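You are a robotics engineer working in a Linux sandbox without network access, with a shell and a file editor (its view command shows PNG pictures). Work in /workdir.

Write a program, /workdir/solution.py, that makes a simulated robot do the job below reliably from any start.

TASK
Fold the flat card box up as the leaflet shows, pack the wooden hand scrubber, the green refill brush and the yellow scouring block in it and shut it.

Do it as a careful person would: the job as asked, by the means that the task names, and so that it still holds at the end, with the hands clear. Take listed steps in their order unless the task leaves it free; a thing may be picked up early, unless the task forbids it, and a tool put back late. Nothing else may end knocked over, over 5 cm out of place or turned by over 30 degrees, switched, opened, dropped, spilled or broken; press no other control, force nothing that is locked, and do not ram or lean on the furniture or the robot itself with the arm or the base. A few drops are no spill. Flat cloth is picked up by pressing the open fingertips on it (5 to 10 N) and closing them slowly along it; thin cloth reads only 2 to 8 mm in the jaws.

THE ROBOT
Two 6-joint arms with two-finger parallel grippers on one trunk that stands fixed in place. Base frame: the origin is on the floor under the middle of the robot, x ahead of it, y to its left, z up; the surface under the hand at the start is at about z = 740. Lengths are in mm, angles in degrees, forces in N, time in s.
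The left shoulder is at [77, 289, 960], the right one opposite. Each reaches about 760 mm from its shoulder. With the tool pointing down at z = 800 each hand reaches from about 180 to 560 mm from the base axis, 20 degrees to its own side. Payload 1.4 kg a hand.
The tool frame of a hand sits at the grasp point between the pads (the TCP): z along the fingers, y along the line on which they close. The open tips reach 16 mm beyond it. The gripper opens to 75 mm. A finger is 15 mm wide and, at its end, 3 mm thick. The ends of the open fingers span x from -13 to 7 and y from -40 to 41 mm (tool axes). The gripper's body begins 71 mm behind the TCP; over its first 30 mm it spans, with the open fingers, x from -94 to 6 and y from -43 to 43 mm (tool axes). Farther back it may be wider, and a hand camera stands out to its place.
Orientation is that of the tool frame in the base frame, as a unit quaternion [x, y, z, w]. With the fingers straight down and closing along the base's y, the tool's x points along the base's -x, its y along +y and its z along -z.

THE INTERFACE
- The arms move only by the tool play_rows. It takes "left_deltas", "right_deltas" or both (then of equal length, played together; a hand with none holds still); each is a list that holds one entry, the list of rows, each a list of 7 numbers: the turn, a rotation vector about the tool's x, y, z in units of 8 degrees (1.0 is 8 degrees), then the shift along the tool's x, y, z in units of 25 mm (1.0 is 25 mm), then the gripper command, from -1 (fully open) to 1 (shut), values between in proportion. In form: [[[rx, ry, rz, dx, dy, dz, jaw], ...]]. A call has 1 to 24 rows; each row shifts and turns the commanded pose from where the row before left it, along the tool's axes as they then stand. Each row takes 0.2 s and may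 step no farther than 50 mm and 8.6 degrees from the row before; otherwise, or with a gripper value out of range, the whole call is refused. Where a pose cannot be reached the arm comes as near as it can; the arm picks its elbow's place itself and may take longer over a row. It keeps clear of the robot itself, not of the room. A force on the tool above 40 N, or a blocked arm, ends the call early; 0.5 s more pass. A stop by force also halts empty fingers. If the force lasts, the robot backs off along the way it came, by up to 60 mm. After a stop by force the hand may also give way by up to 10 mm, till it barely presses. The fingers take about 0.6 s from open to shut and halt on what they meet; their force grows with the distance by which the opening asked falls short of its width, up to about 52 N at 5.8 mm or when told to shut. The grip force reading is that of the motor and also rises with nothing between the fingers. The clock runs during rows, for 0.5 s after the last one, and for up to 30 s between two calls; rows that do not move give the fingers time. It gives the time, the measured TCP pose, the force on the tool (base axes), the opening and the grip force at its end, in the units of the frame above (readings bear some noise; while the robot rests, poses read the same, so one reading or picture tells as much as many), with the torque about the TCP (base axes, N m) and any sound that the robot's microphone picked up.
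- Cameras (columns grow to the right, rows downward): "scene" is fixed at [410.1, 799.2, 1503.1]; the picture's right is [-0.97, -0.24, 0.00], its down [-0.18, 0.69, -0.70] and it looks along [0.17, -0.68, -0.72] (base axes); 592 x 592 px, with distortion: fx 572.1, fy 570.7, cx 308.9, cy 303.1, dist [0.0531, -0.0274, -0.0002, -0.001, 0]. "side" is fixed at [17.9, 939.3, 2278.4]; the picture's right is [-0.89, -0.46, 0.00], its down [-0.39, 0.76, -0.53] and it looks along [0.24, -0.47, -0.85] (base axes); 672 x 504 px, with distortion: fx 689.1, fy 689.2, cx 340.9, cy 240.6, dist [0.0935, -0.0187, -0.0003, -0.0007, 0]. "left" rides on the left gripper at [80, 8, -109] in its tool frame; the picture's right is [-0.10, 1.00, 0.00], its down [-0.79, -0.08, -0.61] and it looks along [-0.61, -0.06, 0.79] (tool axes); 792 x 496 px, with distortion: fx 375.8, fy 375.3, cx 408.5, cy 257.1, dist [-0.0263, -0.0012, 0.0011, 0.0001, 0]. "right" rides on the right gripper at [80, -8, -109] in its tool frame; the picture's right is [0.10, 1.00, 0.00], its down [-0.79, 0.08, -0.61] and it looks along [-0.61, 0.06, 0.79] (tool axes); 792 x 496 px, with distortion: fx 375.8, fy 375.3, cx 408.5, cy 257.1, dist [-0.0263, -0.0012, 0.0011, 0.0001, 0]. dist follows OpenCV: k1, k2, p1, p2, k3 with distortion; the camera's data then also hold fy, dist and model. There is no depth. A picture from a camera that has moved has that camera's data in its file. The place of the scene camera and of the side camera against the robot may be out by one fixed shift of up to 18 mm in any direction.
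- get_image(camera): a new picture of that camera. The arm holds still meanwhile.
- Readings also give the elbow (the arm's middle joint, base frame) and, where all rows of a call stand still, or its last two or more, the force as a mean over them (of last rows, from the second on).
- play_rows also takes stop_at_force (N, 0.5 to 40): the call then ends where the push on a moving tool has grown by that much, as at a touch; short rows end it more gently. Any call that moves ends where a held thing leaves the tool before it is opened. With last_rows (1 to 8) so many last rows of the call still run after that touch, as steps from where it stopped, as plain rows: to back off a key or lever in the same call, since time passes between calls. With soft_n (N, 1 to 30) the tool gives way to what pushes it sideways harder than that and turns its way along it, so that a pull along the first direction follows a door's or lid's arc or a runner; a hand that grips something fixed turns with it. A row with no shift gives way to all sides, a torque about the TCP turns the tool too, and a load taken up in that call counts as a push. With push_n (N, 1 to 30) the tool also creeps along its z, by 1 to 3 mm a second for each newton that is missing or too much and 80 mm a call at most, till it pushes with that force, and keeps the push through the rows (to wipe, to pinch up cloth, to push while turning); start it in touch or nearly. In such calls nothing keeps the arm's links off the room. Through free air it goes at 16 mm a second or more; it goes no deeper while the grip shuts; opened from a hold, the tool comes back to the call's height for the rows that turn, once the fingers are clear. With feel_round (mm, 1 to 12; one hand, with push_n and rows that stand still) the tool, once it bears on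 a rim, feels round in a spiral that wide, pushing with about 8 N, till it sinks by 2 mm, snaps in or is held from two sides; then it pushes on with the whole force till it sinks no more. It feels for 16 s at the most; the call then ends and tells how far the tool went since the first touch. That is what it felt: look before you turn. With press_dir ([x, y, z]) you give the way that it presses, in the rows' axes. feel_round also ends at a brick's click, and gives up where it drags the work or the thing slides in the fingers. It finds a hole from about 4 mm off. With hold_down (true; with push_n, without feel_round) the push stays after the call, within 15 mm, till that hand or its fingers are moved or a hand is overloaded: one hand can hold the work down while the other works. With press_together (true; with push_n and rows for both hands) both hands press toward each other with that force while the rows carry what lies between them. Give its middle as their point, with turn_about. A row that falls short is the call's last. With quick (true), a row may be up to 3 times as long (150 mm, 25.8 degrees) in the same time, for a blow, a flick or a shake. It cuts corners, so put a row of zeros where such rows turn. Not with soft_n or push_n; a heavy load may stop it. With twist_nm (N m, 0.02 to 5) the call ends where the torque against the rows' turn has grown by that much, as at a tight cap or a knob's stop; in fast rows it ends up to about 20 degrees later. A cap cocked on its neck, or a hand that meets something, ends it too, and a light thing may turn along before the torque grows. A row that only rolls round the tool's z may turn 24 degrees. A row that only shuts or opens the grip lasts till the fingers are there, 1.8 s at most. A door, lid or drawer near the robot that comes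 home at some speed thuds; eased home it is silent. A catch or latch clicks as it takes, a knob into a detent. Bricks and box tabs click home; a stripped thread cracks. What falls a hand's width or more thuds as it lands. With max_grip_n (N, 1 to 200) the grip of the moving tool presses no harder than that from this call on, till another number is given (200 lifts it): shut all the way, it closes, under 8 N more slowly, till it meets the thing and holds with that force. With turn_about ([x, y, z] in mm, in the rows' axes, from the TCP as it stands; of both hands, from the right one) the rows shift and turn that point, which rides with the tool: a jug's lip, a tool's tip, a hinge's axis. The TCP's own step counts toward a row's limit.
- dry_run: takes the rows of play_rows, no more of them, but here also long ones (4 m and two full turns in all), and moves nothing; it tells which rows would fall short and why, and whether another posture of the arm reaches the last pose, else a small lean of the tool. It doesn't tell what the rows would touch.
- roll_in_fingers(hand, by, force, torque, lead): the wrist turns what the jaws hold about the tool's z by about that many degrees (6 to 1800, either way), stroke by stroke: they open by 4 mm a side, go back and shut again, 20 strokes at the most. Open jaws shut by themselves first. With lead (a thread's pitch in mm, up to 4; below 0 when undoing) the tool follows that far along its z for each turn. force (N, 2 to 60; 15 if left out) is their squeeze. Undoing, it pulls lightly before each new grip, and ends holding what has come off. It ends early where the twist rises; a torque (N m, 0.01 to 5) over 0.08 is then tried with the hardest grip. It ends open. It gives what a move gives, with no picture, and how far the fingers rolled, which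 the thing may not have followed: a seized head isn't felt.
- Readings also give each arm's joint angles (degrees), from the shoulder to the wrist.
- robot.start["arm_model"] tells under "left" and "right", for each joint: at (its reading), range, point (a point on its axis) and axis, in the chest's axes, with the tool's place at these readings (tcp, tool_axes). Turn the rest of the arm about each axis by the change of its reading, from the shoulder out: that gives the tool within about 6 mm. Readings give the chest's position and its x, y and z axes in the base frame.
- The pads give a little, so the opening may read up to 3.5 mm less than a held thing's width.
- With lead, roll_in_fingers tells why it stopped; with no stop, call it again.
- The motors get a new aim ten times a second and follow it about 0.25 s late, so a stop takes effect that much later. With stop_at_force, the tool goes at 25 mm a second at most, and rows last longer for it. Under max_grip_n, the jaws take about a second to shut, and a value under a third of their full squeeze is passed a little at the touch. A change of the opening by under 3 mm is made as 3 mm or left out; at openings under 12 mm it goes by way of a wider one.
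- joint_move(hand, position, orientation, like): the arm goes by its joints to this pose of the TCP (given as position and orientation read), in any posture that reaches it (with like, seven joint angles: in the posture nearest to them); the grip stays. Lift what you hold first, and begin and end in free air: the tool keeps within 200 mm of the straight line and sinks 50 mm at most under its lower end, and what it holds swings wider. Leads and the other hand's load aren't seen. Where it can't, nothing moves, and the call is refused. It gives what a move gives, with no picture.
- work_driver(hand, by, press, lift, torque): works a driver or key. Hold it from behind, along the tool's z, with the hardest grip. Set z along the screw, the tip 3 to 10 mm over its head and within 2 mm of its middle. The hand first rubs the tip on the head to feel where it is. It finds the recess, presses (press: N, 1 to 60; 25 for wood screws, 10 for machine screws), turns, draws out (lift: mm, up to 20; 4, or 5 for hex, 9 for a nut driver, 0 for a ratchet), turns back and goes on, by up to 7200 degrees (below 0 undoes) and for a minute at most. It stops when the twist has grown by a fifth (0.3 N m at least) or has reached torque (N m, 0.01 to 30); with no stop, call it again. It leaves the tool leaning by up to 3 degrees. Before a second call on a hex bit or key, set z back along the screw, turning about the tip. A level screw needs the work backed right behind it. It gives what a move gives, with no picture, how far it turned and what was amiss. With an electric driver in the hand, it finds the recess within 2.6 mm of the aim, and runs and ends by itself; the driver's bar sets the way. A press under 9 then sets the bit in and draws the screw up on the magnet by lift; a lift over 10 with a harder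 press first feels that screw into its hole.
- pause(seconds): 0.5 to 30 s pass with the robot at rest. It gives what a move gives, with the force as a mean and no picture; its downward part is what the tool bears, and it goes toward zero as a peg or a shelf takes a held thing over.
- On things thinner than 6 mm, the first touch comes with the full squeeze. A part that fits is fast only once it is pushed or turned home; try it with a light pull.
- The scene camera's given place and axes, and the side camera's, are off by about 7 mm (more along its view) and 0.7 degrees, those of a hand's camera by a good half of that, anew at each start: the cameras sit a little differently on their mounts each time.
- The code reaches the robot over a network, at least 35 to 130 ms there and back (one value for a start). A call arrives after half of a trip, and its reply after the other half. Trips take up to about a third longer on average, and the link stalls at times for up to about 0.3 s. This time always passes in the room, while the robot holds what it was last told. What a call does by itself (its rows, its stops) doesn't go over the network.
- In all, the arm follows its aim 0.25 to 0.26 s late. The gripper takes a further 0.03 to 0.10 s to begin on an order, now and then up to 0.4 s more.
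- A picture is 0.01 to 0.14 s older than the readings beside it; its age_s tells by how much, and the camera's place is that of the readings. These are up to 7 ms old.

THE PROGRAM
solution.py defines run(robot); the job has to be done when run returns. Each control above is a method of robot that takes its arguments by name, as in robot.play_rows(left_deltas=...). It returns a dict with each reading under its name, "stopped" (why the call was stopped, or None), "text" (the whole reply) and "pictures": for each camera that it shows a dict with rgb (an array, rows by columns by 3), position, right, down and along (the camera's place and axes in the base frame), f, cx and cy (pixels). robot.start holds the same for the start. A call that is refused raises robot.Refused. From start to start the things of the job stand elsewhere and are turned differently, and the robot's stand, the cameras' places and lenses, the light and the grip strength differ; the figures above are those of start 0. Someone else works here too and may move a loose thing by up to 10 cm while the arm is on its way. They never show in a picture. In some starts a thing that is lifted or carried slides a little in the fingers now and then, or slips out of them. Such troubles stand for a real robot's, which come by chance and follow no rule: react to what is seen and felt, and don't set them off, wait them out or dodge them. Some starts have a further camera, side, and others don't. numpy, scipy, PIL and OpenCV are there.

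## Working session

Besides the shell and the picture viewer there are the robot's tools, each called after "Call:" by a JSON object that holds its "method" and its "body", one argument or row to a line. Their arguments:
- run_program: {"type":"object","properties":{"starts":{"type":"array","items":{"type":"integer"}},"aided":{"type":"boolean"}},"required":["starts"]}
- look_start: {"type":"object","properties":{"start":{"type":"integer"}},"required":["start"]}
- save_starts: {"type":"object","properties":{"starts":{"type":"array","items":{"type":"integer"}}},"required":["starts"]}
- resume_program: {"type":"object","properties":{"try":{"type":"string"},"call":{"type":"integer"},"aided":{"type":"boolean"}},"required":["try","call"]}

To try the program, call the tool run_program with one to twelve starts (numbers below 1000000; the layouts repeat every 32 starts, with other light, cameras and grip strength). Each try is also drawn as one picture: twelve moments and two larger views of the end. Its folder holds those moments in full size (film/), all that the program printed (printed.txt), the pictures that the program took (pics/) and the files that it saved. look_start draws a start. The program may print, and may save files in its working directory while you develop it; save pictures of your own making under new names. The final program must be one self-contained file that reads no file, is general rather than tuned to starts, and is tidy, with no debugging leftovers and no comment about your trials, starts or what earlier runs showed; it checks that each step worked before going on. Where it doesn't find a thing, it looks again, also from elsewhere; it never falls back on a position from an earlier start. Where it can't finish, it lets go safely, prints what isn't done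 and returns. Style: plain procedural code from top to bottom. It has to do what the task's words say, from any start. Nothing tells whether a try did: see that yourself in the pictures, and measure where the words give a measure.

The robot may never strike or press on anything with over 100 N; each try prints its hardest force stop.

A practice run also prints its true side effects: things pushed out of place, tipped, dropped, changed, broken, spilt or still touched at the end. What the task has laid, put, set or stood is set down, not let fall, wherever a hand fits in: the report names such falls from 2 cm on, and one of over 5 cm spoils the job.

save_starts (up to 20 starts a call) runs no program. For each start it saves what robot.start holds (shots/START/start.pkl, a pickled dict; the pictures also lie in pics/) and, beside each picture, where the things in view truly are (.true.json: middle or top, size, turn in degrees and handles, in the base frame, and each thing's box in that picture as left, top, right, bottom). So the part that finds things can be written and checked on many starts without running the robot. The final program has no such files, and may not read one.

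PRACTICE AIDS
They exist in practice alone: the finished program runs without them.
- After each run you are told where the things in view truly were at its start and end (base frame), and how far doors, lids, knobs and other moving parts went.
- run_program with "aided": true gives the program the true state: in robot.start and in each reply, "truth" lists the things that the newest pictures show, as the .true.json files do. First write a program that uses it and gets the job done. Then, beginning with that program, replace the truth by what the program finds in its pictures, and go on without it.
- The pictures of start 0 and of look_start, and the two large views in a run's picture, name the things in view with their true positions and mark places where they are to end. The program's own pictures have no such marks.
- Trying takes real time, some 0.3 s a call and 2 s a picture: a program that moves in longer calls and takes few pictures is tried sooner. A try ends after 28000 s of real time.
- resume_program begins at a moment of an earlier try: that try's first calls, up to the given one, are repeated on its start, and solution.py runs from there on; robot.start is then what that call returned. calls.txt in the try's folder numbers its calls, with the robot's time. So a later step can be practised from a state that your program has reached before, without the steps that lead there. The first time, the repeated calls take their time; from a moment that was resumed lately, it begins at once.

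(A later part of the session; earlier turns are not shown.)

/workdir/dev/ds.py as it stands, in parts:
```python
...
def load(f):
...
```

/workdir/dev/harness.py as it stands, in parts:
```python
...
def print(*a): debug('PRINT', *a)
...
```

```bash
cd /workdir; cat dev/d_fold.py
```

```text
# ---------------------------------------------------------------- planning a stroke, holding the card down

GOOD = -1.  # the value of a plan that is good enough as the box lies


def poor():
    """The value below which a plan is not tried; it sinks with each attempt that has come to nothing."""
    return -2 - S['attempt'] / 8


def plan_stroke(h, poses, gaps, boxes, low, high, cost, skip=(), other=None):
    """The best parameters of a stroke. poses(P) gives the tool's pose at each of the box's states."""
    def score(P):
        T = poses(P[:, None])
        q = joints(h, T)
        jumps = np.abs(np.diff(q, axis=1)).max((1, 2)) > 120
        return (merit(q, clearance(h, q, gaps, boxes, other, skip, False), 5).min(1) - cost(P) - 3 * jumps
                + merit(joints(h, backed(T[:, [0, -1]], 50)), 99).min(1) / 2)

    return search(score, low, high)


def swept_balls(h, poses, gap, force=(0, 0, 0)):
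    """The room that an arm takes in these poses, and where it is commanded to be to push with this force."""
    q = joints(h, poses).reshape(-1, 6)
    middles, radii = arm_balls(h, np.vstack([q, q + load_for(h, q, force)]), gap)
    return middles.reshape(-1, 3), np.tile(radii, len(middles))


def off_table(points):
    return np.maximum(S['edge'] + 15 - points[..., 0], 0) / 10


def plan_hold(h, other, boxes, low, high, aim=(0, 0), leeway=(300, 300), height=CARD):
    """A pose over the blank in which the shut fingertips press down, clear of the other arm and of the panels.
    They must not lean far the way they close, or they catch the card."""
    touched = lying() if height == CARD else FRONT

    def poses(P):
        return shift(vec(P[..., 3], P[..., 4], height)) @ leaning(P) @ shift(-TIP)

    def score(P):
        T = blank_pose() @ poses(P)
        q = joints(h, T)
        every = np.repeat(q[:, None], np.broadcast(*boxes.values()).size, 1)
        tips = np.repeat(apply(T, TIP)[:, None, None], every.shape[1], 1)
        tips_clear = box_distance(tips, boxes, touched)[..., 0] - 6
        clear = np.minimum(clearance(h, every, 0, boxes, tips=False), tips_clear).min(1)
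        pressed = q + load_for(h, q, -24 * UP)
        strain = np.maximum(np.abs(pressed - q).max(1) / 14 - 1, 0) + 15 * np.maximum(np.abs(T[:, 2, 1]) - .53, 0)
        middles, radii = arm_balls(h, np.array([q, pressed]), 0)
        clear = np.minimum(clear, (body_distance(middles) - radii).min((0, 2)) + 5)
        apart = (arm_distance(middles, other) - radii).min((0, 2))
        return (merit(q, np.minimum(clear, apart / 2)) + merit(joints(h, backed(T, 70)), 99) + merit(pressed, 99) / 2
                - norm(norm(slack(h, q))) / 25 + .25 - strain + np.minimum(apart / 60 - 1, 0) / 3
                - off_table(apply(T, TIP)) - (norm(P[:, :2]) / 100)**2 - norm((P[:, 3:] - aim) / leeway)**2)

    best, value = search(score, (-50, -50, -180, *low), (50, 50, 180, *high))
    return poses(best), value


def hold(h, spot, against=(0, 0, 0), force=20):
    approach(h, blank_pose() @ spot, 70, 0)
    S[h]['holds'] = T = blank_pose() @ spot
    go(h, backed(T, 6), exact=True)
    q = joints(h, T)
    load = load_for(h, q, -force * UP)
    felt = np.linalg.solve(jacobian(h, q, TIP).T, STIFFNESS * (load + np.clip(load, -FRICTION, FRICTION)))[:3]
    go(h, T, step=2, force=-force * min(1, 25 / norm(felt), 14 / np.abs(load).max()) * UP)
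    if norm(against):
        follow(h, [q], load=S[h]['load'] + load_for(h, q, against))
    hand, share = S[h], min(1, 28 / norm(S['reply'][h + '_wrist_force']))
    send(h, [hand['q'] + share * (hand['command'] - hand['q'])] * 2)
    show('holds', h)


def let_go(h):
    T = S[h].pop('holds')
    go(h, shift(4 * UP) @ T, step=2)
    go(h, stand_off(h, T, 70))


def ease_off(h, poses, gaps=None):
    follow(h, joints(h, poses), gaps, np.linspace(S[h]['load'], 0, len(poses) + 1)[1:])


def pusher(name, points, tilt, lean, flip, reach):
    """Poses in which the jaws close across a panel's crease and a fingertip is at the points. The wrist tilts
    outward and leans along the crease; reach is the fingertip's distance outward from the middle of the jaws."""
    out, sign = outward(name), np.where(flip > 0, 1, -1)
    R = rz(atand(out[1], out[0])) @ ry(tilt) @ rx(lean) @ rz(-90 * sign) @ DOWN
    return shift(points) @ R @ shift(-TIP - vec(0, sign * reach, 0))


def outward(name):
    return (blank_pose() @ CREASES[name])[:3, 0]


def bear(h, T, finger, out, push):
    """Sets a fingertip on the table outside its place in pose T and pushes it inward. Gives the table's felt height."""
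    go(h, shift(5 * out + 5 * UP) @ T, exact=True)
    q = joints(h, shift(5 * out - 1.5 * UP) @ T)
    follow(h, [q], load=load_for(h, q, -3 * UP, finger))
    felt = shift((apply(true_pose(h), finger) - apply(T, finger)) * UP)
    show('table', h, finger)
    q = joints(h, felt @ T)
    follow(h, [q, q], load=load_for(h, q, -push * out - [[2], [1]] * UP, finger), tail=1)
    show('bears', h, finger)
    return felt


def prying_cost(h, name, P, edge):
    """There must be bare table to start from, and neither touch nor push may be lost in the joints' friction."""
    lost, out = slack(h, joints(h, pusher(name, edge, P[..., 0], P[..., 1], P[..., 2], 37.5))), outward(name)
    return (off_table(edge + 8 * out) + np.maximum(1.5 - room_distance(edge + 15 * out) / 18, 0)
            + np.maximum(norm(out @ lost) - 9, 0) / 12 + np.maximum(norm(UP @ lost) - 11, 0) / 12)


def more_push():
    """Each new attempt pries harder, till the third."""
    return 1.5 * (S['attempt'] % 3)


def pry(h, name, P, edge, pushes):
    """Raises a flat panel's edge along these points: the outer finger bears on it and takes it along by friction."""
    out, pushes = outward(name), pushes + more_push()
    poses = pusher(name, edge, P[0], P[1], P[2], 37.5)
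    finger = TIP + [0, 37.5 * np.sign(out @ poses[0][:3, 1]), 0]
    travel(h, joints(h, shift(5 * out + 35 * UP) @ poses[0]), 75)
    poses = bear(h, poses[0], finger, out, pushes[0]) @ poses
    q = joints(h, np.concatenate([poses[1:], shift(np.outer([0, 10, 20, 30], out)) @ poses[-1]]))
    follow(h, q, load=load_for(h, q, -np.r_[pushes[1:], pushes[-1] / 2, 0, 0, 0][:, None] * out, finger))
    show('pried', h, finger, h)


# ---------------------------------------------------------------- the sides and the lid's wings

FLAPS = {}  # width, middle of the straight edge, room along it, where the other hand may hold
for hand_name in HANDS:
    near, far = sorted((-55 * SIDE[hand_name], 15 * SIDE[hand_name]))
    FLAPS[hand_name + ' side'] = 53.5, 0, 25, (near, -55), (far, 55)
    FLAPS[hand_name + ' lid wing'] = 45, -212 * SIDE[hand_name], 12, (near, 165), (far, 255)


def side_poses(name, P, a):
    """The parameters: tilt and lean while prying, which finger, place along the crease, tilt and lean while pushing."""
    points = face(name, state({name: a}), FLAPS[name][0] + np.interp(a, [0, 45], [-4, -12.5]), P[..., 3], .5)
    points[..., 2] = np.maximum(points[..., 2], TABLE + 1.5)
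    return pusher(name, points, P[..., 4], P[..., 5], P[..., 2], 17)


def first_angle(name):
    """Where the finger starts behind a panel: on the table, unless the panel stands well up."""
    return S['box'][name] - 22 if S['box'][name] > 35 else 0


def plan_side(h, name, goal):
    width, middle, room, *holding = FLAPS[name]
    a = np.array([0, 40, first_angle(name), 90, goal])
    used, out = np.arange(2 if a[2] else 0, 5), outward(name)
    run_up = shift(np.outer([6, 0, 0 if a[2] else 14, 0, 0], out))

    def poses(P):
        edge = face(name, state({name: a[:2]}), width, P[..., 3])
        prying = pusher(name, edge, P[..., 0], P[..., 1], P[..., 2], 37.5)
        return (run_up @ np.concatenate([prying, side_poses(name, P, a[2:])], -3))[..., used, :, :]

    def cost(P):
        prying = prying_cost(h, name, P, face(name, state({name: 0}), width, P[:, 3]))
        q = joints(h, poses(P[:, None]))
        middles, radii = arm_balls(h, q, 34)
        from_body = (body_distance(middles) - radii).min(-1)
        cramped = np.clip(46 - q[..., 2], 0, 20) / 15 + np.clip(10 - from_body, 0, 15) / 10
        unusual = (((P - [8, 0, 0, middle, 38, 0]) / [30, 50, 99, 100, 50, 60])**2).sum(1)
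        return unusual + prying * (not a[2]) + cramped.max(1)

    P, value = plan_stroke(h, poses, np.where(used < 2, 75, 34), state({name: a[used]}),
                           (6, -15, -1, middle - room, 25, -24), (16, 15, 1, middle + room, 45, 24), cost)
    work = swept_balls(h, poses(P)[-2:], 34, -5 * out - 6 * UP)
    if not a[2]:
        work = join(work, swept_balls(h, poses(P)[:2], 75, -12 * out))
    aim, leeway = (0, P[3] * PANELS[name][1][0]), (300, 300 if a[2] else 100)
    spot, held = plan_hold(OTHER[h], work, state({name: a[2:]}), *holding, aim, leeway) if value > poor() else (None, 0)
    return value + held, h, P, spot


def pushed_angle(name, T, gap):
    """The angle to which the fingertips, at pose T, push a panel from its outer face; gap's sign picks the finger."""
    X = apply(inv(hinge(name)) @ T, [(x, gap / 2 + y * np.sign(gap), 15.5) for x in (-4.2, 6.8) for y in (0, 2.4)])
    return ((atand(X[:, 2], X[:, 0]) + 90) % 360 - 90 + atand(CARD / 2, norm(X[:, ::2]))).max()


def fold_side(name, goal, h, P, spot):
    """Gets a finger under the panel and pushes it over to the goal, from where it springs back."""
    finger, out, aim, felt = TIP + [0, 17 * np.sign(P[2]), 0], outward(name), first_angle(name), np.eye(4)
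    hold(OTHER[h], spot, (3 + more_push()) * out)
    approach(h, side_poses(name, P, aim), 55, 34)
    ears = [ear for ear in EARS if PANELS[ear][0] == name and S['box'][ear] < 5]
    S['unsure'] = [([name], ANGLES)] + [(ears, np.arange(-36, 1, 4))] * bool(ears)
    if S['box'][name] < 6:
        pry(h, name, P, face(name, state({name: np.linspace(0, 44, 8)}), FLAPS[name][0], P[3]), np.full(8, 10.))
    if aim:
        go(h, side_poses(name, P, aim), exact=True)
    else:
        start = shift(4 * out) @ side_poses(name, P, 0)
        travel(h, joints(h, shift(15 * out + 25 * UP) @ start), 34)
        felt = bear(h, start, finger, out, 5)
    force = 3
    for _ in range(16):
        aim = pushed_angle(name, inv(felt) @ true_pose(h), 2 * finger[1])
        debug(' [%.0f %.1fN r%.0f]' % (aim, force, norm(apply(inv(hinge(name)) @ inv(felt) @ true_pose(h), finger)[::2])), end='')
        if aim > goal - 2:
            break
        a = aim + min(goal - aim, 18) * np.array([1, 2, 3]) / 3
        ways = plane(name, state({name: a + np.interp(a, [0, 45], [40, 0])}))[:, :3, 2]
        force = push(h, felt @ side_poses(name, P, a), ways, force, most=12 if goal > 100 else 5, point=finger)
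    show('over', h, finger, h)
    ease_off(h, side_poses(name, P, np.linspace(aim, min(aim, 90) - 20, 9)))
    set_gap(h, 60)
    back_off(h, 50)
    S['box'].update({name: max((aim - 18) * 2 / 3, 0), **dict.fromkeys(ears, -14)})
    let_go(OTHER[h])


# ---------------------------------------------------------------- the ears

def ear_poses(name, P, a):
    """The shut fingertips go round low down, but lift the ear over the slots in the base. The parameters are the
    tool's leans and roll, at 0 and at 155."""
    low = apply(inv(CREASES[name]) @ CREASES[PANELS[name][0]], [6, 0, 0])[1]
    points = face(name, state({name: a}), 47, low, 4)
    points[..., 2] = TABLE + np.interp(a, [45, 95, 115, 150], [8.5, 20, 21, 12])
    late = np.clip(np.asarray(a) / 155, 0, 1)[..., None]
    return shift(points) @ leaning(P[..., :3] * (1 - late) + (P[..., 3:] + P[..., :3] * [0, 0, 1]) * late) @ shift(-TIP)


def plan_ear(h, name, goal):
    """The fingers must meet the ear at its lower edge: higher up they would push the side over instead."""
    a = np.array([-30, 0, 30, 55, 110, goal - 5])
    planes = plane(name, state({name: a, PANELS[name][0]: 88}))
    x0, x1, thick = finger_section(-29)
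    corners = [(x, y, -29) for x in (x0, x1) for y in (-thick, thick)]

    def cost(P):
        spare = -apply(inv(planes) @ ear_poses(name, P[:, None], a), corners)[..., 2].max(2)
        unusual = ((P / [120, 120, 999, 90, 90, 400])**2).sum(1)
        return np.maximum([4, 11, 10, 5, -8, -2] - spare, 0).max(1) / 10 + unusual

    P, value = plan_stroke(h, lambda P: ear_poses(name, P, a), 0, None, (-45, -45, -180, -40, -40, -120),
                           (45, 45, 180, 40, 40, 120), cost, [name])
    work = swept_balls(h, ear_poses(name, P, a), 0, 4 * planes[:, :3, 2])
    boxes = state({name: a[1::2]})
    spot, held = plan_hold(OTHER[h], work, boxes, (-70, -120), (70, 160)) if value > poor() else (None, 0)
    return value + held, h, P, spot


def fold_ear(name, goal, h, P, spot):
    a = np.linspace(S['box'][name] - 20, goal, 31)
    hold(OTHER[h], spot)
    approach(h, ear_poses(name, P, a[0]), 60, 0)
    S['unsure'] = [([PANELS[name][0]], ANGLES[14:25]), ([name], np.arange(-32, 113, 4))]
    path, ways, force = ear_poses(name, P, a), plane(name, state({name: a + 10}))[:, :3, 2], 0
    go(h, path[0], exact=True)
    for i in range(1, 31, 5):
        force = push(h, path[i:i + 5], ways[i:i + 5], force, most=6)
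        debug(' [%.0f %.1fN]' % (a[i + 4], force), end='')
    show('over', h, TIP, h)
    ease_off(h, ear_poses(name, P, np.linspace(goal, 60, 14)))
    back_off(h, 60)
    S['box'][name] = 85
    let_go(OTHER[h])


# ---------------------------------------------------------------- the front wall

ROLL = np.array([  # angles of the three panels, fingertip from the inner wall's crease, tilt, opening
    (0, 0, 0, 42, 44, 0), (10, 13, 13, 38, 44, 0), (8, 29, 29, 16, 44, 0), (45, 23, 22, 12, 42, 20),
    (90, 30, 10, 14, 40, 58), (90, 48, 17, 22, 40, 46), (90, 68, 27, 23, 38, 41), (90, 86, 37, 20, 32, 31),
    (90, 98, 47, 17, 22, 21), (90, 98, 62, 21, 12, 17), (90, 98, 54, 38, 0, 27)], float)
RAISED, ROLLED = 4, 10
FRONT = ('front wall', 'wall top', 'inner wall')
SEATED = dict(zip(FRONT, (90, 84, 96)))
RAISED_STATES = np.array([(wall, top, top / 3) for wall in range(0, 57, 4) for top in range(0, 25, 6)])
ROLLED_STATES = np.array([(wall, *top) for wall in range(34, 59, 6) for top in (
    (10, 0), (20, 2), (30, 3), (42, 4), (56, 4), (70, 4), (84, 6), (52, 18), (57, 35), (57, 51), (45, 66))]
                         + [(90, 70, 108), (90, 84, 96), (0, 0, 0), (4, 8, 0), (16, 8, 0)])


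def roll_state(k):
    *angles, radius, tilt, gap = [np.interp(k, np.arange(len(ROLL)), column) for column in ROLL.T]
    return state(dict(zip(FRONT, angles))), radius, tilt, gap


def roll_poses(P, k):
    """The inner finger pushes the inner wall up and over, while the outer one comes to back the front wall.
    It keeps near the inner wall's crease, or that would take all the bend and leave the tabs too high. It rides up
    a wall that is raised for the first time, so it meets one raised before that much higher.
    The parameters: tilt while prying, lean, which finger, place along the crease."""
    box, radius, tilt, gap = roll_state(k)
    radius = radius + np.interp(k, [RAISED, RAISED + 1], [8, 0]) * (roll_begin() == 3)
< truncated lines 303-325 >
...n) if begin else prying, roll_poses(P, k)], -3)

    def cost(P):
        prying = prying_cost(h, name, P, face(name, flat, 110.7, P[:, 3]))
        return (((P - [8, 0, 0, 0]) / [30, 40, 99, 60])**2).sum(1) + prying * (not begin)

    P, value = plan_stroke(h, poses, [ROLL[begin, 5] if begin else 75, *ROLL[k, 5]], roll_state(np.r_[begin, k])[0],
                           (6, -12, -1, -18), (16, 12, 1, 18), cost, FRONT)
    work = swept_balls(h, poses(P), 50, -5 * outward(name) - 2 * UP)
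    boxes = roll_state(k[::2])[0]
    spot, held = plan_hold(OTHER[h], work, boxes, (-70, 0), (70, 55), (0, 15)) if value > poor() else (None, 0)
    return value + held, h, P, spot, end


def plan_front(h, name, _):
    """Where there is no room to reach the whole roll, the wall is only raised at first: then it needs less."""
    plans = [plan_roll(h, name, ROLLED)]
    if plans[0][0] < GOOD and not roll_begin():
        value, *how = plan_roll(h, name, RAISED)
        plans.append((value + GOOD, *how))
    return max(plans, key=first)


def fold_front(name, _, h, P, spot, end):
    """Raises the front wall, rolls the inner wall over it and seats the tabs. A wall that has sprung back half rolled
    is stood up again by the outer finger."""
    out, begin = outward(name), roll_begin()
    hold(OTHER[h], spot, (1 + more_push()) * out)
    approach(h, roll_start(P, begin)[0], 70, ROLL[begin, 5])
    start, = roll_start(P, begin)
    S['unsure'] = [(FRONT, RAISED_STATES if begin < RAISED else ROLLED_STATES)]
    if face('inner wall', S['box'], 50.7)[2] < TABLE + 9 and not begin:
        a = np.linspace(0, 22, 13)
        edge = face('inner wall', state(dict.fromkeys(FRONT, a)), 50.7, P[3])
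        pry(h, name, P, edge, np.interp(a, [2, 10], [10.8, 8.8]))
        go(h, stand_off(h, start, 50), gap=0)
    go(h, start, exact=True)
    go(h, roll_poses(P, begin), step=5)
    force = 2
    for k in range(begin, end):
        steps = k + np.arange(1, 7) / 6
        poses, gaps = roll_poses(P, steps), roll_state(steps)[3]
        if k < RAISED:
            servo(h, poses, gaps, most=9)
        else:
            S['unsure'] = [(FRONT, ROLLED_STATES)]
            # The wall is only just kept upright: pressed inward, it would swing the ears into the inner wall's way.
            inward = -np.outer(np.interp(steps, [4, 6, 8], [3, .5, 3.5]), out)
            force = push(h, poses, np.tile(-UP, (6, 1)), min(force, 5) if k == 9 else force, gaps, 17, beside=inward)
            for _ in range(2):
                if (true_pose(h) - poses[-1])[2, 3] > 4 and force < 17:
                    force = push(h, poses[-1:], -UP[None], force, most=17, beside=inward[-1:])
        show('k%d %.0fN gap %.0f' % (k + 1, force, opening(h)), h, TIP, h if k in ROLL_SHOWS else None)
    if end == ROLLED:
        seat_tabs(h, pusher(name, face(name, state({name: 90}), 11, P[3], -5), 0, P[1], P[2], 0))
    else:
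        steps = np.linspace(end, 2.5, 10)
        ease_off(h, roll_poses(P, steps), roll_state(steps)[3])
        back_off(h, 60)
        S['box'].update(zip(FRONT, (46, 12, 4)))
        S['unsure'] = [(FRONT, RAISED_STATES[np.abs(RAISED_STATES[:, 0] - 22) > 16])]
    let_go(OTHER[h])


def unload(h):
    follow(h, joints(h, true_pose(h)[None]))


def strip(h, foot, grip):
    """Squeezes the two walls together at their foot, then draws the inner one down in a light grip."""
    q = joints(h, foot)
    for gap in (27, 21, 27):
        above = (true_pose(h) - foot)[2, 3]
        if above > 6:
            follow(h, [q] * 3, [gap], load_for(h, q, -min(above / 2, 9) * UP))
            show('down %d' % gap, h)
    unload(h)
    set_gap(h, 0)
    show('squeezed gap %.1f' % opening(h), h, TIP, h)
    if opening(h) < 5:
        raise Setback('the inner wall is not between the fingers')
    set_gap(h, 0, grip)
    q = joints(h, true_pose(h))
    for force in (10, 16, 22):
        follow(h, [q] * 3, load=load_for(h, q, -force * UP))
        show('strip %d gap %.1f grip %.0f' % (force, opening(h), S['reply'][h + '_gripper_force']), h, TIP, h)


def seat_tabs(h, foot):
    """Strips the inner wall down till its tabs are heard to click into their slots, and once more to press them home.
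    If the wall has stood by itself since it was last stripped, and no sound comes, they have gone in unheard."""
    stood = S['box']['front wall'] > 80
    for count, grip in enumerate((10, 14, 7, 12, 14)):
        try:
            strip(h, foot, 14 if S['seated'] else grip)
        except Setback as setback:
            print(setback)
        unload(h)
        if S['seated'] or opening(h) < 5 and S['clicks'] < 2:
            break
        S['box'].update(SEATED)
        if S['clicks'] >= 2 or stood and count > 2:
            S['box'].update(dict.fromkeys(SIDES, 90))
            S.update(seated=True, unsure=[], loose=set())
        set_gap(h, 16)
        go(h, shift(3 * UP) @ foot, step=5, exact=True)
    set_gap(h, 30)
    back_off(h, 65)


def is_seated(*_):
    return S['seated']


# ---------------------------------------------------------------- moving a panel, or the box, in a pinch

UPRIGHT = 93


def pinch_poses(name, boxes, P):
    """The fingers on both faces of a panel. The parameters: the tips' distance from its crease, their place along
    the crease, the tool's lean along it, and which way round the hand is."""
    return (plane(name, boxes) @ shift(vec(P[..., 0], P[..., 1], 0)) @ rz(P[..., 2] - 90) @ rx(90)
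            @ rz(180 * (P[..., 3] > 0)) @ shift(-TIP))


def plan_pinch(h, name, changes, radius=30, room=45, lean=55):
    boxes = stages(changes, np.r_[0, np.linspace(0, len(changes), 3 * len(changes) + 1)])
    gaps = np.r_[40, np.full(3 * len(changes) + 1, 3)]
    P, value = plan_stroke(h, lambda P: pinch_poses(name, boxes, P), gaps, boxes, (radius, -room, -lean, -1),
                           (radius, room, lean, 1), lambda P: (P[:, 1] / 150)**2 + (P[:, 2] / 120)**2, [name])
    return value, h, name, P


def lead(h, name, P, changes):
    """Pinches a panel, takes it through these changes of the box and lets it go."""
    away = 55 / cosd(P[2])
    approach(h, pinch_poses(name, S['box'], P), away, 40)
    go(h, pinch_poses(name, S['box'], P), exact=True)
    set_gap(h, 0)
    for change in changes:
        ends = pinch_poses(name, stages([change], [0, 1]), P)
        n = int(max(norm((ends[1] - ends[0])[:3, 3]) / 9, norm(turn_of(inv(ends[0]) @ ends[1])) / 3.5)) + 2
        boxes = stages([change], np.arange(1, n + 1) / n)
        for part in np.array_split(np.arange(n), n // 8 + 1):
            if opening(h) < 1:
                raise Setback(f'the {name} is not between the fingers')
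            servo(h, pinch_poses(name, boxes, P)[part], most=6, down=2.5, gain=.6)
            S['box'] = {key: values[part[-1]] for key, values in boxes.items()}
    show('led', h)
    unload(h)
    set_gap(h, 30)
    back_off(h, away)


def standing_sides():
    return [name for name in SIDES if S['box'][name] > 55]


def plan_carry(changes, hands=HANDS):
    return max((plan_pinch(h, name, changes) for h in hands for name in standing_sides()), key=first)


def carry(changes, h, name, P):
    """Moves the box by a side wall. One that is still loose is left upright."""
    park(OTHER[h])
    if not S['seated']:
        changes, S['unsure'] = changes + [{name: UPRIGHT}], [([name], ANGLES[14:25])]
    lead(h, name, P, changes)


def plan_upright(h, name, _):
    return plan_pinch(h, name, [{name: UPRIGHT}])


def set_upright(_, __, *how):
    """Folding its ears leaves a side leaning outward, and the ears too high for the front wall to roll over them."""
    carry([], *how)


def is_upright(name, tries):
    return tries or S['box'][name] > 86


def placed(places):
    return state(dict(zip(PLACE, np.moveaxis(places, -1, 0))))


def route_to(goal):
    """The changes by which the box slides to this place, on a curve that keeps it clear."""
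    start = np.array([S['box'][key] for key in PLACE])
    way = np.r_[goal[:2] - start[:2], wrap(goal[2] - start[2])]

    def places(bulge, n):
        t = np.arange(1, n + 1)[:, None] / n
        return start + t * way + sind(180 * t) * bulge[..., None, :]

    def score(bulge):
        room = np.minimum(box_room(placed(places(bulge, 12))), 18)
        return room.min(1) + room.mean(1) - norm(bulge) / 25

    bulge, _ = search(score, (-120, -120, -30), (120, 160, 30))
    debug('  route', start, goal, bulge, box_room(placed(places(bulge, 12))).round())
    return [dict(zip(PLACE, place)) for place in places(bulge, 4 if norm(bulge) > 15 or abs(way[2]) > 40 else 2)]


def best_place(homes, turns, judge, value):
    """The place near a home that is judged best, or None if none beats the present one's value. The first home is
    preferred. With no value given, any place will do that is well away from the present one."""
    box, best, unit, step = S['box'], None, np.array([1, 2, .5]), 10 if S['attempt'] else 20
    value, apart = (poor(), 40) if value is None else (value, 0)
    for rank, home in enumerate(homes):
        places = home + np.mgrid[-80:141:step, -100:201:step, -turns:turns + 1:8].reshape(3, -1).T
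        places = places[(box_room(placed(places)) > 12) & (norm((places - [box[key] for key in PLACE]) / unit) > apart)]
        for _ in range(10):
            if value > GOOD - .6 * rank or not len(places):
                break
            place = places[norm((places - home) / unit).argmin()]
            places = places[norm((places - place) / unit) > 30]
            S['box'] = placed(place)
            judged, S['box'] = judge(), box
            debug('  place', place, round(judged, 2))
            if judged > value + .1:
                best, value = place, judged
    return best


def drag(goal):
    """Presses the open fingertips on the flat blank and slides it, without turning it."""
    way = (goal - blank_pose()[:3, 3]) * [1, 1, 0]
    t = np.linspace(0, 1, int(norm(way) / 30) + 2)[:, None]

    def poses(P):
        spot = shift(t * way) @ blank_pose() @ shift(vec(P[..., 0], P[..., 1], CARD))
        return spot @ rz(P[..., 2]) @ DOWN @ shift(-TIP)

    P, value, h = max([(*plan_stroke(h, poses, 75, None, (-45, -40, -180), (45, 120, 180),
                                     lambda P: (norm(P[:, :2] - [0, 40]) / 150)**2), h) for h in HANDS], key=second)
    debug('  drag', h, way, P, round(value, 2))
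    if value < poor():
        raise Setback('no hand can move the box from where it is')
    park(OTHER[h])
    approach(h, poses(P)[0], 70, 75)
    path, force = poses(P), -12 * UP
    go(h, backed(path[0], 5), exact=True)
    go(h, path[0], step=2, force=force)
    for T in [*path[1:], path[-1]]:
        q = line(h, T, 5)
        follow(h, q, load=load_for(h, q, force))
        force = force + .1 * (T - true_pose(h))[:3, 3] * [1, 1, 0]
    slid = true_pose(h) - path[0]
    S['box'].update(x=S['box']['x'] + slid[0, 3], y=S['box']['y'] + slid[1, 3])
    go(h, true_pose(h))
    back_off(h, 70)
    look()


def relocate(homes, judge, value):
    """Slides the box to where the next stroke can be made: by a side wall, with a new grip where one won't do."""
    if not standing_sides():
        goal = best_place([(470, max(S['box']['y'], 130), S['box']['yaw'])], 0, judge, value)
        return goal is not None and drag(goal)
    goal = best_place(homes, 24, judge, value)
    changes, tipped = [] if goal is None else route_to(goal), S['box']['tip']
    while changes:
        plans = []
        for n in range(len(changes), 0, -1):
            plans.append((*plan_carry(changes[:n]), n))
            if plans[-1][0] > GOOD:
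                break
        value, h, name, P, n = max(plans, key=first)
        debug('  carry', h, name, P, n, round(value, 2))
        if value < poor():
            raise Setback('no hand can move the box from where it is')
        carry(changes[:n], h, name, P)
        changes = changes[n:]
        look()
        if tipped and not S['box']['tip']:
            raise Setback('the tipped tray has come down')


# ---------------------------------------------------------------- the back wall and the lid's flap

TIPPING = [{'tip': 92, 'back wall': 92}, {'tip': 38, 'back wall': 38}]
TIPPED = np.array([(tip * a, a) for tip in (0, 1) for a in ANGLES[:15]])  # the tray or the lid may be the one to lie
LID_UNSURE = [(['back wall'], ANGLES[:25]), (['lid'], ANGLES[:25]), (['lid flap'], np.arange(-28, 97, 4))]
CREASED = {'back wall': 39, 'lid': 30, 'lid flap': 45}
SPRUNG = {'back wall': 50, 'lid': 53, 'lid flap': 42}  # open again, after having been pressed down


def plan_tipping(h, *_):
    return plan_carry(TIPPING, [h])


def tip_tray(_, __, *how):
    """Folds the back wall by tipping the tray onto it; the lid stays flat on the table for its wings' sake."""
    S['unsure'] = [(['tip', 'back wall'], TIPPED)]
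    carry(TIPPING, *how)


def is_tipped(*_):
    return S['box']['tip'] > 20


def plan_lowering(h, *_):
    """The tray is laid down only on bare table, and where the lid can be shut."""
    value, *how = plan_carry([{'tip': 0}], [h])
    value += min(box_room(state({'tip': 0})) / 12 - 1, 0) * 2
    if value > poor():
        box, S['box'] = S['box'], state({'tip': 0, **CREASED})
        value, S['box'] = min(value, max(plan_shut(h)[0] for h in HANDS)), box
    return value, *how


def lower_tray(_, __, *how):
    S['unsure'] = [(['tip'], np.array([0, S['box']['tip']]))]
    carry([{'tip': 0}], *how)


def is_down(*_):
    return not S['box']['tip']


def lid_slope():
    return S['box']['back wall'] + S['box']['lid']


def creasing():
    """The changes that crease lid and flap. A lid that has sunk back is bent farther the next time."""
    return [{'back wall': 45, 'lid': 25}, {'lid': 63 + 7 * min(S['attempt'], 2)},
            {'back wall': 38, 'lid': 18, 'lid flap': 95}]


def plan_flap(h, name, _):
    """The other hand holds the base down; once the box is packed, by the scouring block."""
    value, _, _, P = plan_pinch(h, name, creasing(), 18, 30, 40)
    boxes = stages(creasing(), np.arange(0, 3.1, .5))
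    work = swept_balls(h, pinch_poses(name, boxes, P), 20)
    block = np.array(ITEMS['yellow scouring block'][2])
    where = (block - 8, block + 8, block, (300, 300), 21) if S['packed'] else ((-50, -40), (50, 30))
    spot, held = plan_hold(OTHER[h], work, boxes, *where) if value > poor() else (None, 0)
    return value + held, h, P, spot


def fold_flap(name, _, h, P, spot):
    """Creases lid and flap only so far that the flap will press on the inner wall and keep the lid shut."""
    hold(OTHER[h], spot)
    S['unsure'] = LID_UNSURE
    lead(h, name, P, creasing() + [{'back wall': 45, 'lid': 25, 'lid flap': 50}])
    S['box'].update(CREASED)
    let_go(OTHER[h])


def creased(name, tries):
    """The lid must stand high enough for a hand to get behind it."""
    return S['box'][name] > 28 - 2 * tries and lid_slope() > 52 - 2 * tries
```

```bash
cd /workdir; grep -n "CHECK" runs/071_start327/log.txt; awk '/CHECK.*6/{f=1} f' runs/071_start327/log.txt | cut -c1-260 | head -90
```

```text
22:CHECKPOINT 0 115.9 real 146 cpu 20 ['218752', '212892']
45:CHECKPOINT 1 303.1 real 436 cpu 29 ['218752', '213716']
90:CHECKPOINT 2 651.0 real 917 cpu 61 ['218752', '213780']
99:CHECKPOINT 3 719.6 real 992 cpu 64 ['218752', '213780']
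137:CHECKPOINT 4 927.0 real 1347 cpu 74 ['218752', '213808']
178:CHECKPOINT 5 1266.5 real 1813 cpu 94 ['218752', '213824']
190:CHECKPOINT 6 1378.4 real 1953 cpu 107 ['218752', '213840']
CHECKPOINT 0 115.9 real 146 cpu 20 ['218752', '212892']
== left side 151 left [ 7.7  0.1  0.8 -0.5 38.6  0.4] -0.34
  #1 glance right 89/104 at 338 135 -86 err [ 1.6  3.7 -0.1]
    holds tip [ 15.4 -14.5  10. ] F [ 8. -3. 26.]
  #2 glance left 55/83 at 338 135 -86 err [1.9 2.6 0.2]
    table tip [-155.4   -2.6    0.1] F [-0. -1. 11.]
    bears tip [-149.4   -3.2    0.5] F [-12.  -4.   5.]
    pried err [1.8 2.2 0.2] LS=9 tip [-167.    -2.9   38.5] F [ 1.  3. -1.]
    table tip [-155.3    1.5    1.1] F [-3.  3. 10.]
    bears tip [-142.    -3.6    2.5] F [-3.  2. -2.]
 [4 3.0N r46] [22 2.6N r44] [39 3.1N r43] [55 3.6N r42] [70 3.9N r41] [88 3.8N r41] [105 3.8N r41] [124 2.4N r40] [139 4.4N r41] [146 7.9N r40] [149 9.5N r40] [152 9.3N r41]    over err [1.7 0.9 0. ] LS=153 LF=-52 LB=-52 tip [-61.6   0.9  21.7] F [-4. -0.  9.]
  #5 look 0.70 at 345 136 -86 err [ 9.   1.4 -0. ] LS=88 LF=0(-24) LB=0(-24)
== right side 151 right [ 8.2 -0.1 -0.4  0.3 37.9  0.1] -0.55
  #6 glance left 53/104 at 340 135 -86 err [ 3.   0.8 -0.3]
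    holds tip [-15.7  34.3   7.3] F [-5.  1. 26.]
  #7 glance right 49/66 at 339 135 -86 err [ 4.   2.2 -0.1]
    table tip [153.8   1.5   0.7] F [-1.  3. 10.]
    bears tip [151.   -1.3   0.3] F [14. -3.  2.]
    pried err [4.2 2.6 0.1] RS=12 LF=-24 LB=-24 tip [166.7  -0.9  37.4] F [-3.  3. -1.]
    table tip [157.6   0.7   1. ] F [ 1. -1.  6.]
    bears tip [140.3  -0.4   3.2] F [ 4. -5.  2.]
 [5 3.0N r44] [23 2.8N r43] [34 3.7N r43] [49 4.0N r42] [65 4.3N r42] [83 4.3N r41] [101 4.0N r42] [120 3.4N r42] [136 4.1N r42] [142 7.2N r42] [146 9.1N r42] [146 10.6N r42] [152 11.3N r42]    over err [5.  3.7 0.3] RS=155 LF=-24 RF=-57 LB=-24 RB=-57 tip [60.
  #10 look 0.75 at 336 133 -86 err [2.1 2.8 0.1] LS=89 RS=89 LF=0(-24) RF=-28 LB=0(-24) RB=-29
CHECKPOINT 1 303.1 real 436 cpu 29 ['218752', '213716']
== left back ear 160 left [  7.7  27.8  73.6   8.3  -2.1 -54.6] -0.46
  #11 glance right 76/93 at 337 134 -87 err [ 3.   3.9 -0.2]
    holds tip [25.4 27.6  5.2] F [ 4. -4. 27.]
  #12 glance left 68/82 at 336 134 -86 err [1.9 4.1 0.1]
 [10 0.2N] [40 0.4N] [70 0.3N] [100 0.5N] [130 0.2N] [160 0.1N]    over err [1.8 3.9 0.1] LS=80 LF=-24 LB=157 tip [-74.5  31.   11.1] F [ 1.  1. -2.]
  #14 look 0.75 at 337 133 -86 err [ 3.2  1.8 -0.2] LS=77 RS=88 LF=0(-24) RF=-27 LB=90(87) RB=-28
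== right back ear 160 right [  3.2 -42.   -2.5  -1.   -5.6  70. ] -0.84
  #15 glance left 71/104 at 339 132 -87 err [ 4.4  1.1 -0.1]
    holds tip [-72.4  98.5   3.8] F [-2.  1. 26.]
  #16 glance right 66/74 at 339 133 -87 err [ 4.7  1.6 -0.2]
 [-13 0.2N] [22 0.1N] [56 0.6N] [91 0.6N] [125 0.3N] [160 0.2N]    over err [ 4.6  1.6 -0.1] RS=82 LB=87 RB=165 tip [76.7 29.6  7.7] F [-6.  6. -2.]
  #18 look 0.78 at 337 134 -86 err [2.3 2.5 0.2] LS=78 RS=79 LF=0(-24) RF=-31 LB=90(87) RB=94(90)
  in place right front ear -2.1
  place [385 100 -95] -0.96
  route [336.6 133.6 -86.3] [385 100 -95] [ 0.5 -0.4  1.5] [26. 27. 30. 33. 36. 40. 45. 40. 35. 25. 22. 15.]
  carry right right side [30.  -0.2 -0.1 -0.5] 2 -0.0
  #19 glance right 67/91 at 336 134 -86 err [2.  2.8 0.3]
 [0N 2.2] [0N 2.2] [0N 2.2]    led tip [96.   0.4 32.4] F [ 6. -5.  1.]
  #20 look 0.83 at 390 99 -96 err [ 4.5  1.5 -0.2] LS=78 RS=91 LF=0(-21) RF=-25 LB=91(87) RB=94(90)
== left front ear 160 left [ -1.9  24.4  92.9 -28.9 -21.4 -49.1] -1.01
  #21 glance right 129/141 at 390 101 -96 err [4.3 3.1 0.2]
    holds tip [12.7  8.   8.6] F [ 4. -2. 27.]
  #22 glance left 32/44 at 387 101 -96 err [1.4 3.3 0.1]
 [10 0.4N] [40 0.7N] [70 0.6N] [100 1.9N] [130 1.1N] [160 0.7N]    over err [1.4 3.3 0.1] LF=163 LB=87 RB=90 tip [-78.  -31.1  13.1] F [ 1. -0. -1.]
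  #24 look 0.82 at 391 101 -96 err [ 4.5  2.5 -0.2] LS=77 RS=90 LF=87(90) RF=-25 LB=90(87) RB=94(90)
  in place right front ear -1.16
  place [385 100 -95] -1.45
  place [ 385  100 -111] -2.21
  place [385 100 -79] -1.1
  place [ 385   40 -103] -2.03
  place [385  40 -87] -1.25
  place [ 385  160 -103] -1.83
  place [385 160 -87] -0.95
  route [390.7 101.2 -95.8] [385 160 -87] [-8.7 -3.  12. ] [20. 20. 20. 20. 24. 25. 25. 25. 25. 25. 25. 20.]
  carry left right side [30.  -0.2 -0.1 -0.5] 4 -0.0
  #25 glance left 69/79 at 393 99 -96 err [ 6.4 -0.1 -0.2]
 [0N 2.2] [0N 2.2] [1N 2.2] [1N 2.2] [1N 2.2]    led tip [92.5 -1.8 31. ] F [-2. -3.  2.]
  #26 look 0.86 at 378 164 -88 err [ 1.6  2.2 -0.4] LS=77 RS=90 LF=88 RF=-26 LB=91(87) RB=94(90)
== right front ear 160 right [ 23.1 -44.3 145.8 -12.1  -7.5 -27.9] -1.11
  #27 glance left 50/58 at 379 162 -88 err [ 2.7  1.2 -0.2]
    holds tip [-16.9 105.4   4.5] F [-1. -0. 27.]
  #28 glance right 39/50 at 381 161 -89 err [ 4.8 -0.3 -1.8]
 [-12 0.5N] [23 0.3N] [57 1.2N] [91 2.2N] [126 0.8N] [160 0.5N]    over err [ 5.1 -0.1 -1.7] RS=82 RF=161 LB=86 RB=90 tip [ 74.7 -31.6  12.8] F [ 2. -2.  2.]
  #30 look 0.92 at 380 164 -87 err [4.2 3.2 0.3] LS=77 RS=78 LF=86(90) RF=85(89) LB=90(86) RB=95(90)
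CHECKPOINT 2 651.0 real 917 cpu 61 ['218752', '213780']
== left side 0 left left side [30.  -0.1  0.2  0.5] -0.0
  #31 glance left 65/105 at 382 164 -88 err [ 6.3  3.6 -0.1]
 [0N 2.2]    led tip [-94.6  -1.   31.5] F [-0. -5.  3.]
  #32 look 0.87 at 375 161 -88 err [2.1 2.2 0.2] LS=89 RS=81 LF=86(90) RF=85(89) LB=90(86) RB=93(90)
== right side 0 left right side [30.  -0.2 -0.1 -0.5] -0.0
  #33 glance left 75/95 at 377 159 -88 err [ 4.   0.1 -0.1]
 [0N 2.2]    led tip [94.4 -1.1 30.8] F [-2. -5.  1.]
  #34 look 0.89 at 374 161 -88 err [1.7 2.3 0.1] LS=91 RS=92 LF=85(90) RF=84(89) LB=90(86) RB=92
CHECKPOINT 3 719.6 real 992 cpu 64 ['218752', '213780']
  in place front wall -8.03
  place [380 100   0] -0.28
  route [374.2 161.3 -88.2] [380 100   0] [-2.5  0.7 -6. ] [31. 25. 25. 31. 49. 51. 44. 59. 62. 41. 20. 20.]
  carry left right side [30.   7.7 13.7 -0.1] 4 -0.02
  #35 glance left 64/71 at 376 159 -88 err [ 3.6  0.1 -0. ]
 [1N 2.2] [1N 2.2] [2N 2.2] [2N 2.2] [2N 2.2] [2N 2.2] [1N 2.2]    led tip [96.   8.5 31.8] F [ 5. -2. -1.]
  #36 look 0.88 at 375 103 0 err [3.4 0.7 0.1] LS=90 RS=92 LF=87(90) RF=89 LB=89 RB=93(90)
== front wall 0 right [ 7.9  0.1 -0.5 -0.1] 10 -0.24
  #37 glance left 61/76 at 375 106 0 err [ 3.2  3.6 -0.2]
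    holds tip [ 7.5 57.6  5.8] F [-3.  4. 28.]
  #38 glance right 62/69 at 375 104 1 err [2.3 2.5 0.9]
    table tip [   1.8 -191.    -0. ] F [-2. -2.  8.]
```

```bash
cd /workdir; sed -n 178,290p runs/071_start327/log.txt | cut -c1-330
```

```text
CHECKPOINT 5 1266.5 real 1813 cpu 94 ['218752', '213824']
  in place base -2.25
  place [390 110  -8] -0.48
  route [298.1 110.7 -99.1] [390 110  -8] [ 0.5 -1.  -0.7] [57. 58. 54. 52. 51. 51. 53. 57. 62. 70. 71. 76.]
  carry left left side [30.   2.2 16.1  1. ] 4 -0.02
  #72 glance left 68/93 at 296 111 -99 err [ 0.2  2.  -0.   0.1]
 [0N 2.2] [1N 2.2] [1N 2.2] [1N 2.2] [1N 2.2] [1N 2.2] [1N 2.2] [1N 2.2]    led tip [-97.8  29.4  68. ] F [-0.  0.  3.]
  #73 look 0.90 at 389 114 -7 err [ 2.1  2.3 -0.  -0. ] LS=90 RS=90 LF=87 RF=89 LB=89 RB=93 FW=90 WT=84 IW=96 BW=34 LW=93(95) RW=98
== base 0 left left side [30.  -0.2 -0.1 -0.5] -0.48
  #74 glance left 61/61 at 390 112 -8 err [ 2.7  0.6 -0.3 -0.3]
 [1N 2.2] [1N 2.2]    led tip [-98.4   3.   32.4] F [-1.  2.  3.]
  #75 look 0.89 at 390 117 -7 err [ 3.4  1.9 -0.1] LS=90 RS=90 LF=87 RF=89 LB=89 RB=93 FW=90 WT=84 IW=96 BW=33 LW=92(95) RW=99(96)
CHECKPOINT 6 1378.4 real 1953 cpu 107 ['218752', '213840']
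== lid flap 0 left [18.   0.6 29.2  0.1] -0.59
  #76 glance right 64/106 at 392 116 -7 err [ 5.8  0.2 -0. ]
    holds tip [25.   6.6 10.9] F [-2. -4. 24.]
  #77 glance left 106/113 at 391 115 -10 err [ 4.5  0.  -2.6]
 [1N 2.2] [0N 2.2] [1N 2.2] [3N 2.2] [2N 2.2] [4N 2.2] [4N 2.2] [4N 2.2]    led tip [  3.8 153.  188.8] F [-1. -0.  2.]
  #78 look 0.58 at 390 120 -7 err [ 4.8  2.5 -0.8] LS=90 RS=90 LF=87 RF=89 LB=89 RB=93 FW=90 WT=84 IW=96 BW=24 LID=23 FL=52(45) LW=91(95) RW=100(96)
  in place lid flap -2.5
  place [390 110  -8] -2.2
  place [360 100  -8] -2.31
  place [420 100  -8] -2.25
  place [380  60 -16] -2.15
  place [380  60   0] -3.97
  place [380 160 -16] -1.97
  place [380 160   0] -2.32
  place [390 110 -24] -2.04
  place [390 110   8] -3.76
  place [410 160  -8] -2.05
  route [389.5 120.1  -6.5] [380 160 -16] [0.9 0.3 0.3] [87. 86. 85. 83. 82. 80. 79. 77. 76. 74. 72. 70.]
  carry left left side [30.   0.2  0.  -0.2] 2 -0.0
  #79 glance left 57/59 at 388 117 -6 err [ 2.4 -1.5 -0.2]
 [0N 2.2] [0N 2.2]    led tip [-97.1   0.4  31.5] F [ 2. -1. -2.]
  #80 look 0.91 at 379 160 -17 err [ 3.7  1.4 -0.3] LS=90 RS=90 LF=87 RF=89 LB=89 RB=93 FW=90 WT=84 IW=96 BW=35 LID=23 FL=42 LW=91(95) RW=98
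== lid flap 0 left [18.   0.7 14.6  1. ] -1.71
  #81 glance right 40/49 at 379 160 -18 err [ 2.9  0.9 -1.1]
    holds tip [-40.7 -20.6   9.4] F [ 1.  1. 25.]
  #82 glance left 109/131 at 378 160 -17 err [ 2.   1.6 -0.4]
 [0N 2.2] [0N 2.2] [1N 2.2]  ODD None None ['left hand out of reach, approached as far as the arm can: row 1 (row 1: the arm would meet the other arm; short by 13.0 mm and 2.0 degrees)']
REFUSED
  ODD None stopped in row 5 (right hand): the force on the tool passed its limit at 50 N (the readings are from after the stop) (forearm on the other arm); the commanded pose is now the measured one []
      ['fold_flap', 'lead', 'servo', 'follow', 'send'] (array([ 44.7,  38.2,  88.9,  81.6, 156.2,  38.3]), [-1.5, -1.3, 0.7]) (array([ 61.5,  47.6,  93.5,  14.6,  83.6, -76.5]), [-1.6, -3.6, 3.2])
REFUSED
REFUSED
PRINT the right arm was held up
  ODD None stopped in row 4 (right hand): the arm was blocked (forearm on the other arm); the commanded pose is now the measured one []
      ['recover', 'withdraw', 'back_off', 'go', 'follow'] (array([ 49.7,  33.7,  89.5,  85.1, 153.3,  36.4]), [1.0, -1.4, -0.2]) (array([ 63.6,  41.2,  97.3,  18.1,  83.4, -77.4]), [-4.3, -5.6, 1.2])
REFUSED
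REFUSED
PRINT the right arm was held up
  RESYNC left [ 5.9 -2.5 -1.6 -0.3 -2.2  2.2]
REFUSED
  ODD None stopped in row 4 (right hand): the arm was blocked (forearm on the other arm); the commanded pose is now the measured one []
      ['look', 'travel', 'park', 'travel', 'follow'] (array([ 48.4,  30.8,  89.6,  83.2, 150.3,  34.9]), [0.2, 1.6, -0.2]) (array([ 63.7,  41.2,  96.3,  18.1,  83.5, -77.4]), [0.4, 1.4, 0.8])
REFUSED
REFUSED
PRINT row 1 steps farther than a row can; nothing moved. Not done: folding the flap in, packing, shutting the lid
  RESYNC left [-79.2 -32.7   5.3 -14.2 -61.7 -35.6]
```

```bash
cd /workdir/dev; cat ds.py; ls ../runs/071_start347 | head -5; ls ../runs/071_start347 | wc -l; cat > /tmp/tt.py <<'E'
import sys,glob,pickle
sys.path.insert(0,'/workdir/dev')
from ds import load
last=None
for f in sorted(glob.glob('/workdir/runs/071_start347/v*.pkl')):
    d=load(f)
    t=d.get('truth')
    if not t: continue
    if f.endswith('000.pkl') or f.endswith('001.pkl'): print(type(t), str(t)[:1500])
    break
E
python3 /tmp/tt.py
```

```text
exec(open('/workdir/dev/off.py').read())
import glob
SHORT = {'left side':'LS','right side':'RS','left front ear':'LF','right front ear':'RF','left back ear':'LB','right back ear':'RB','front wall':'FW','wall top':'WT','inner wall':'IW','back wall':'BW','lid':'LID','lid flap':'FL','left lid wing':'LW','right lid wing':'RW'}
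def load(f):
    d=pickle.load(open(f,'rb')); S.update(d['S']); S['clutter']=[]
    S['reply']={h+'_finger_gap':S[h]['gap'] for h in HANDS}
    V=[]
    for v in d['views']:
        v=dict(v,rgb=cv2.imdecode(v['png'],1)); V.append(make_view(v,v['pose']))
    now={n:d['truth']['flat card box '+n]['now'] for n in SHORT if 'flat card box '+n in d['truth']}
    return V,now,d
calls.txt
ck_0.pkl
ck_1.pkl
ck_2.pkl
ck_3.pkl
139Traceback (most recent call last):
  File "/tmp/tt.py", line 7, in <module>
    t=d.get('truth')
      ^^^^^
AttributeError: 'tuple' object has no attribute 'get'
```

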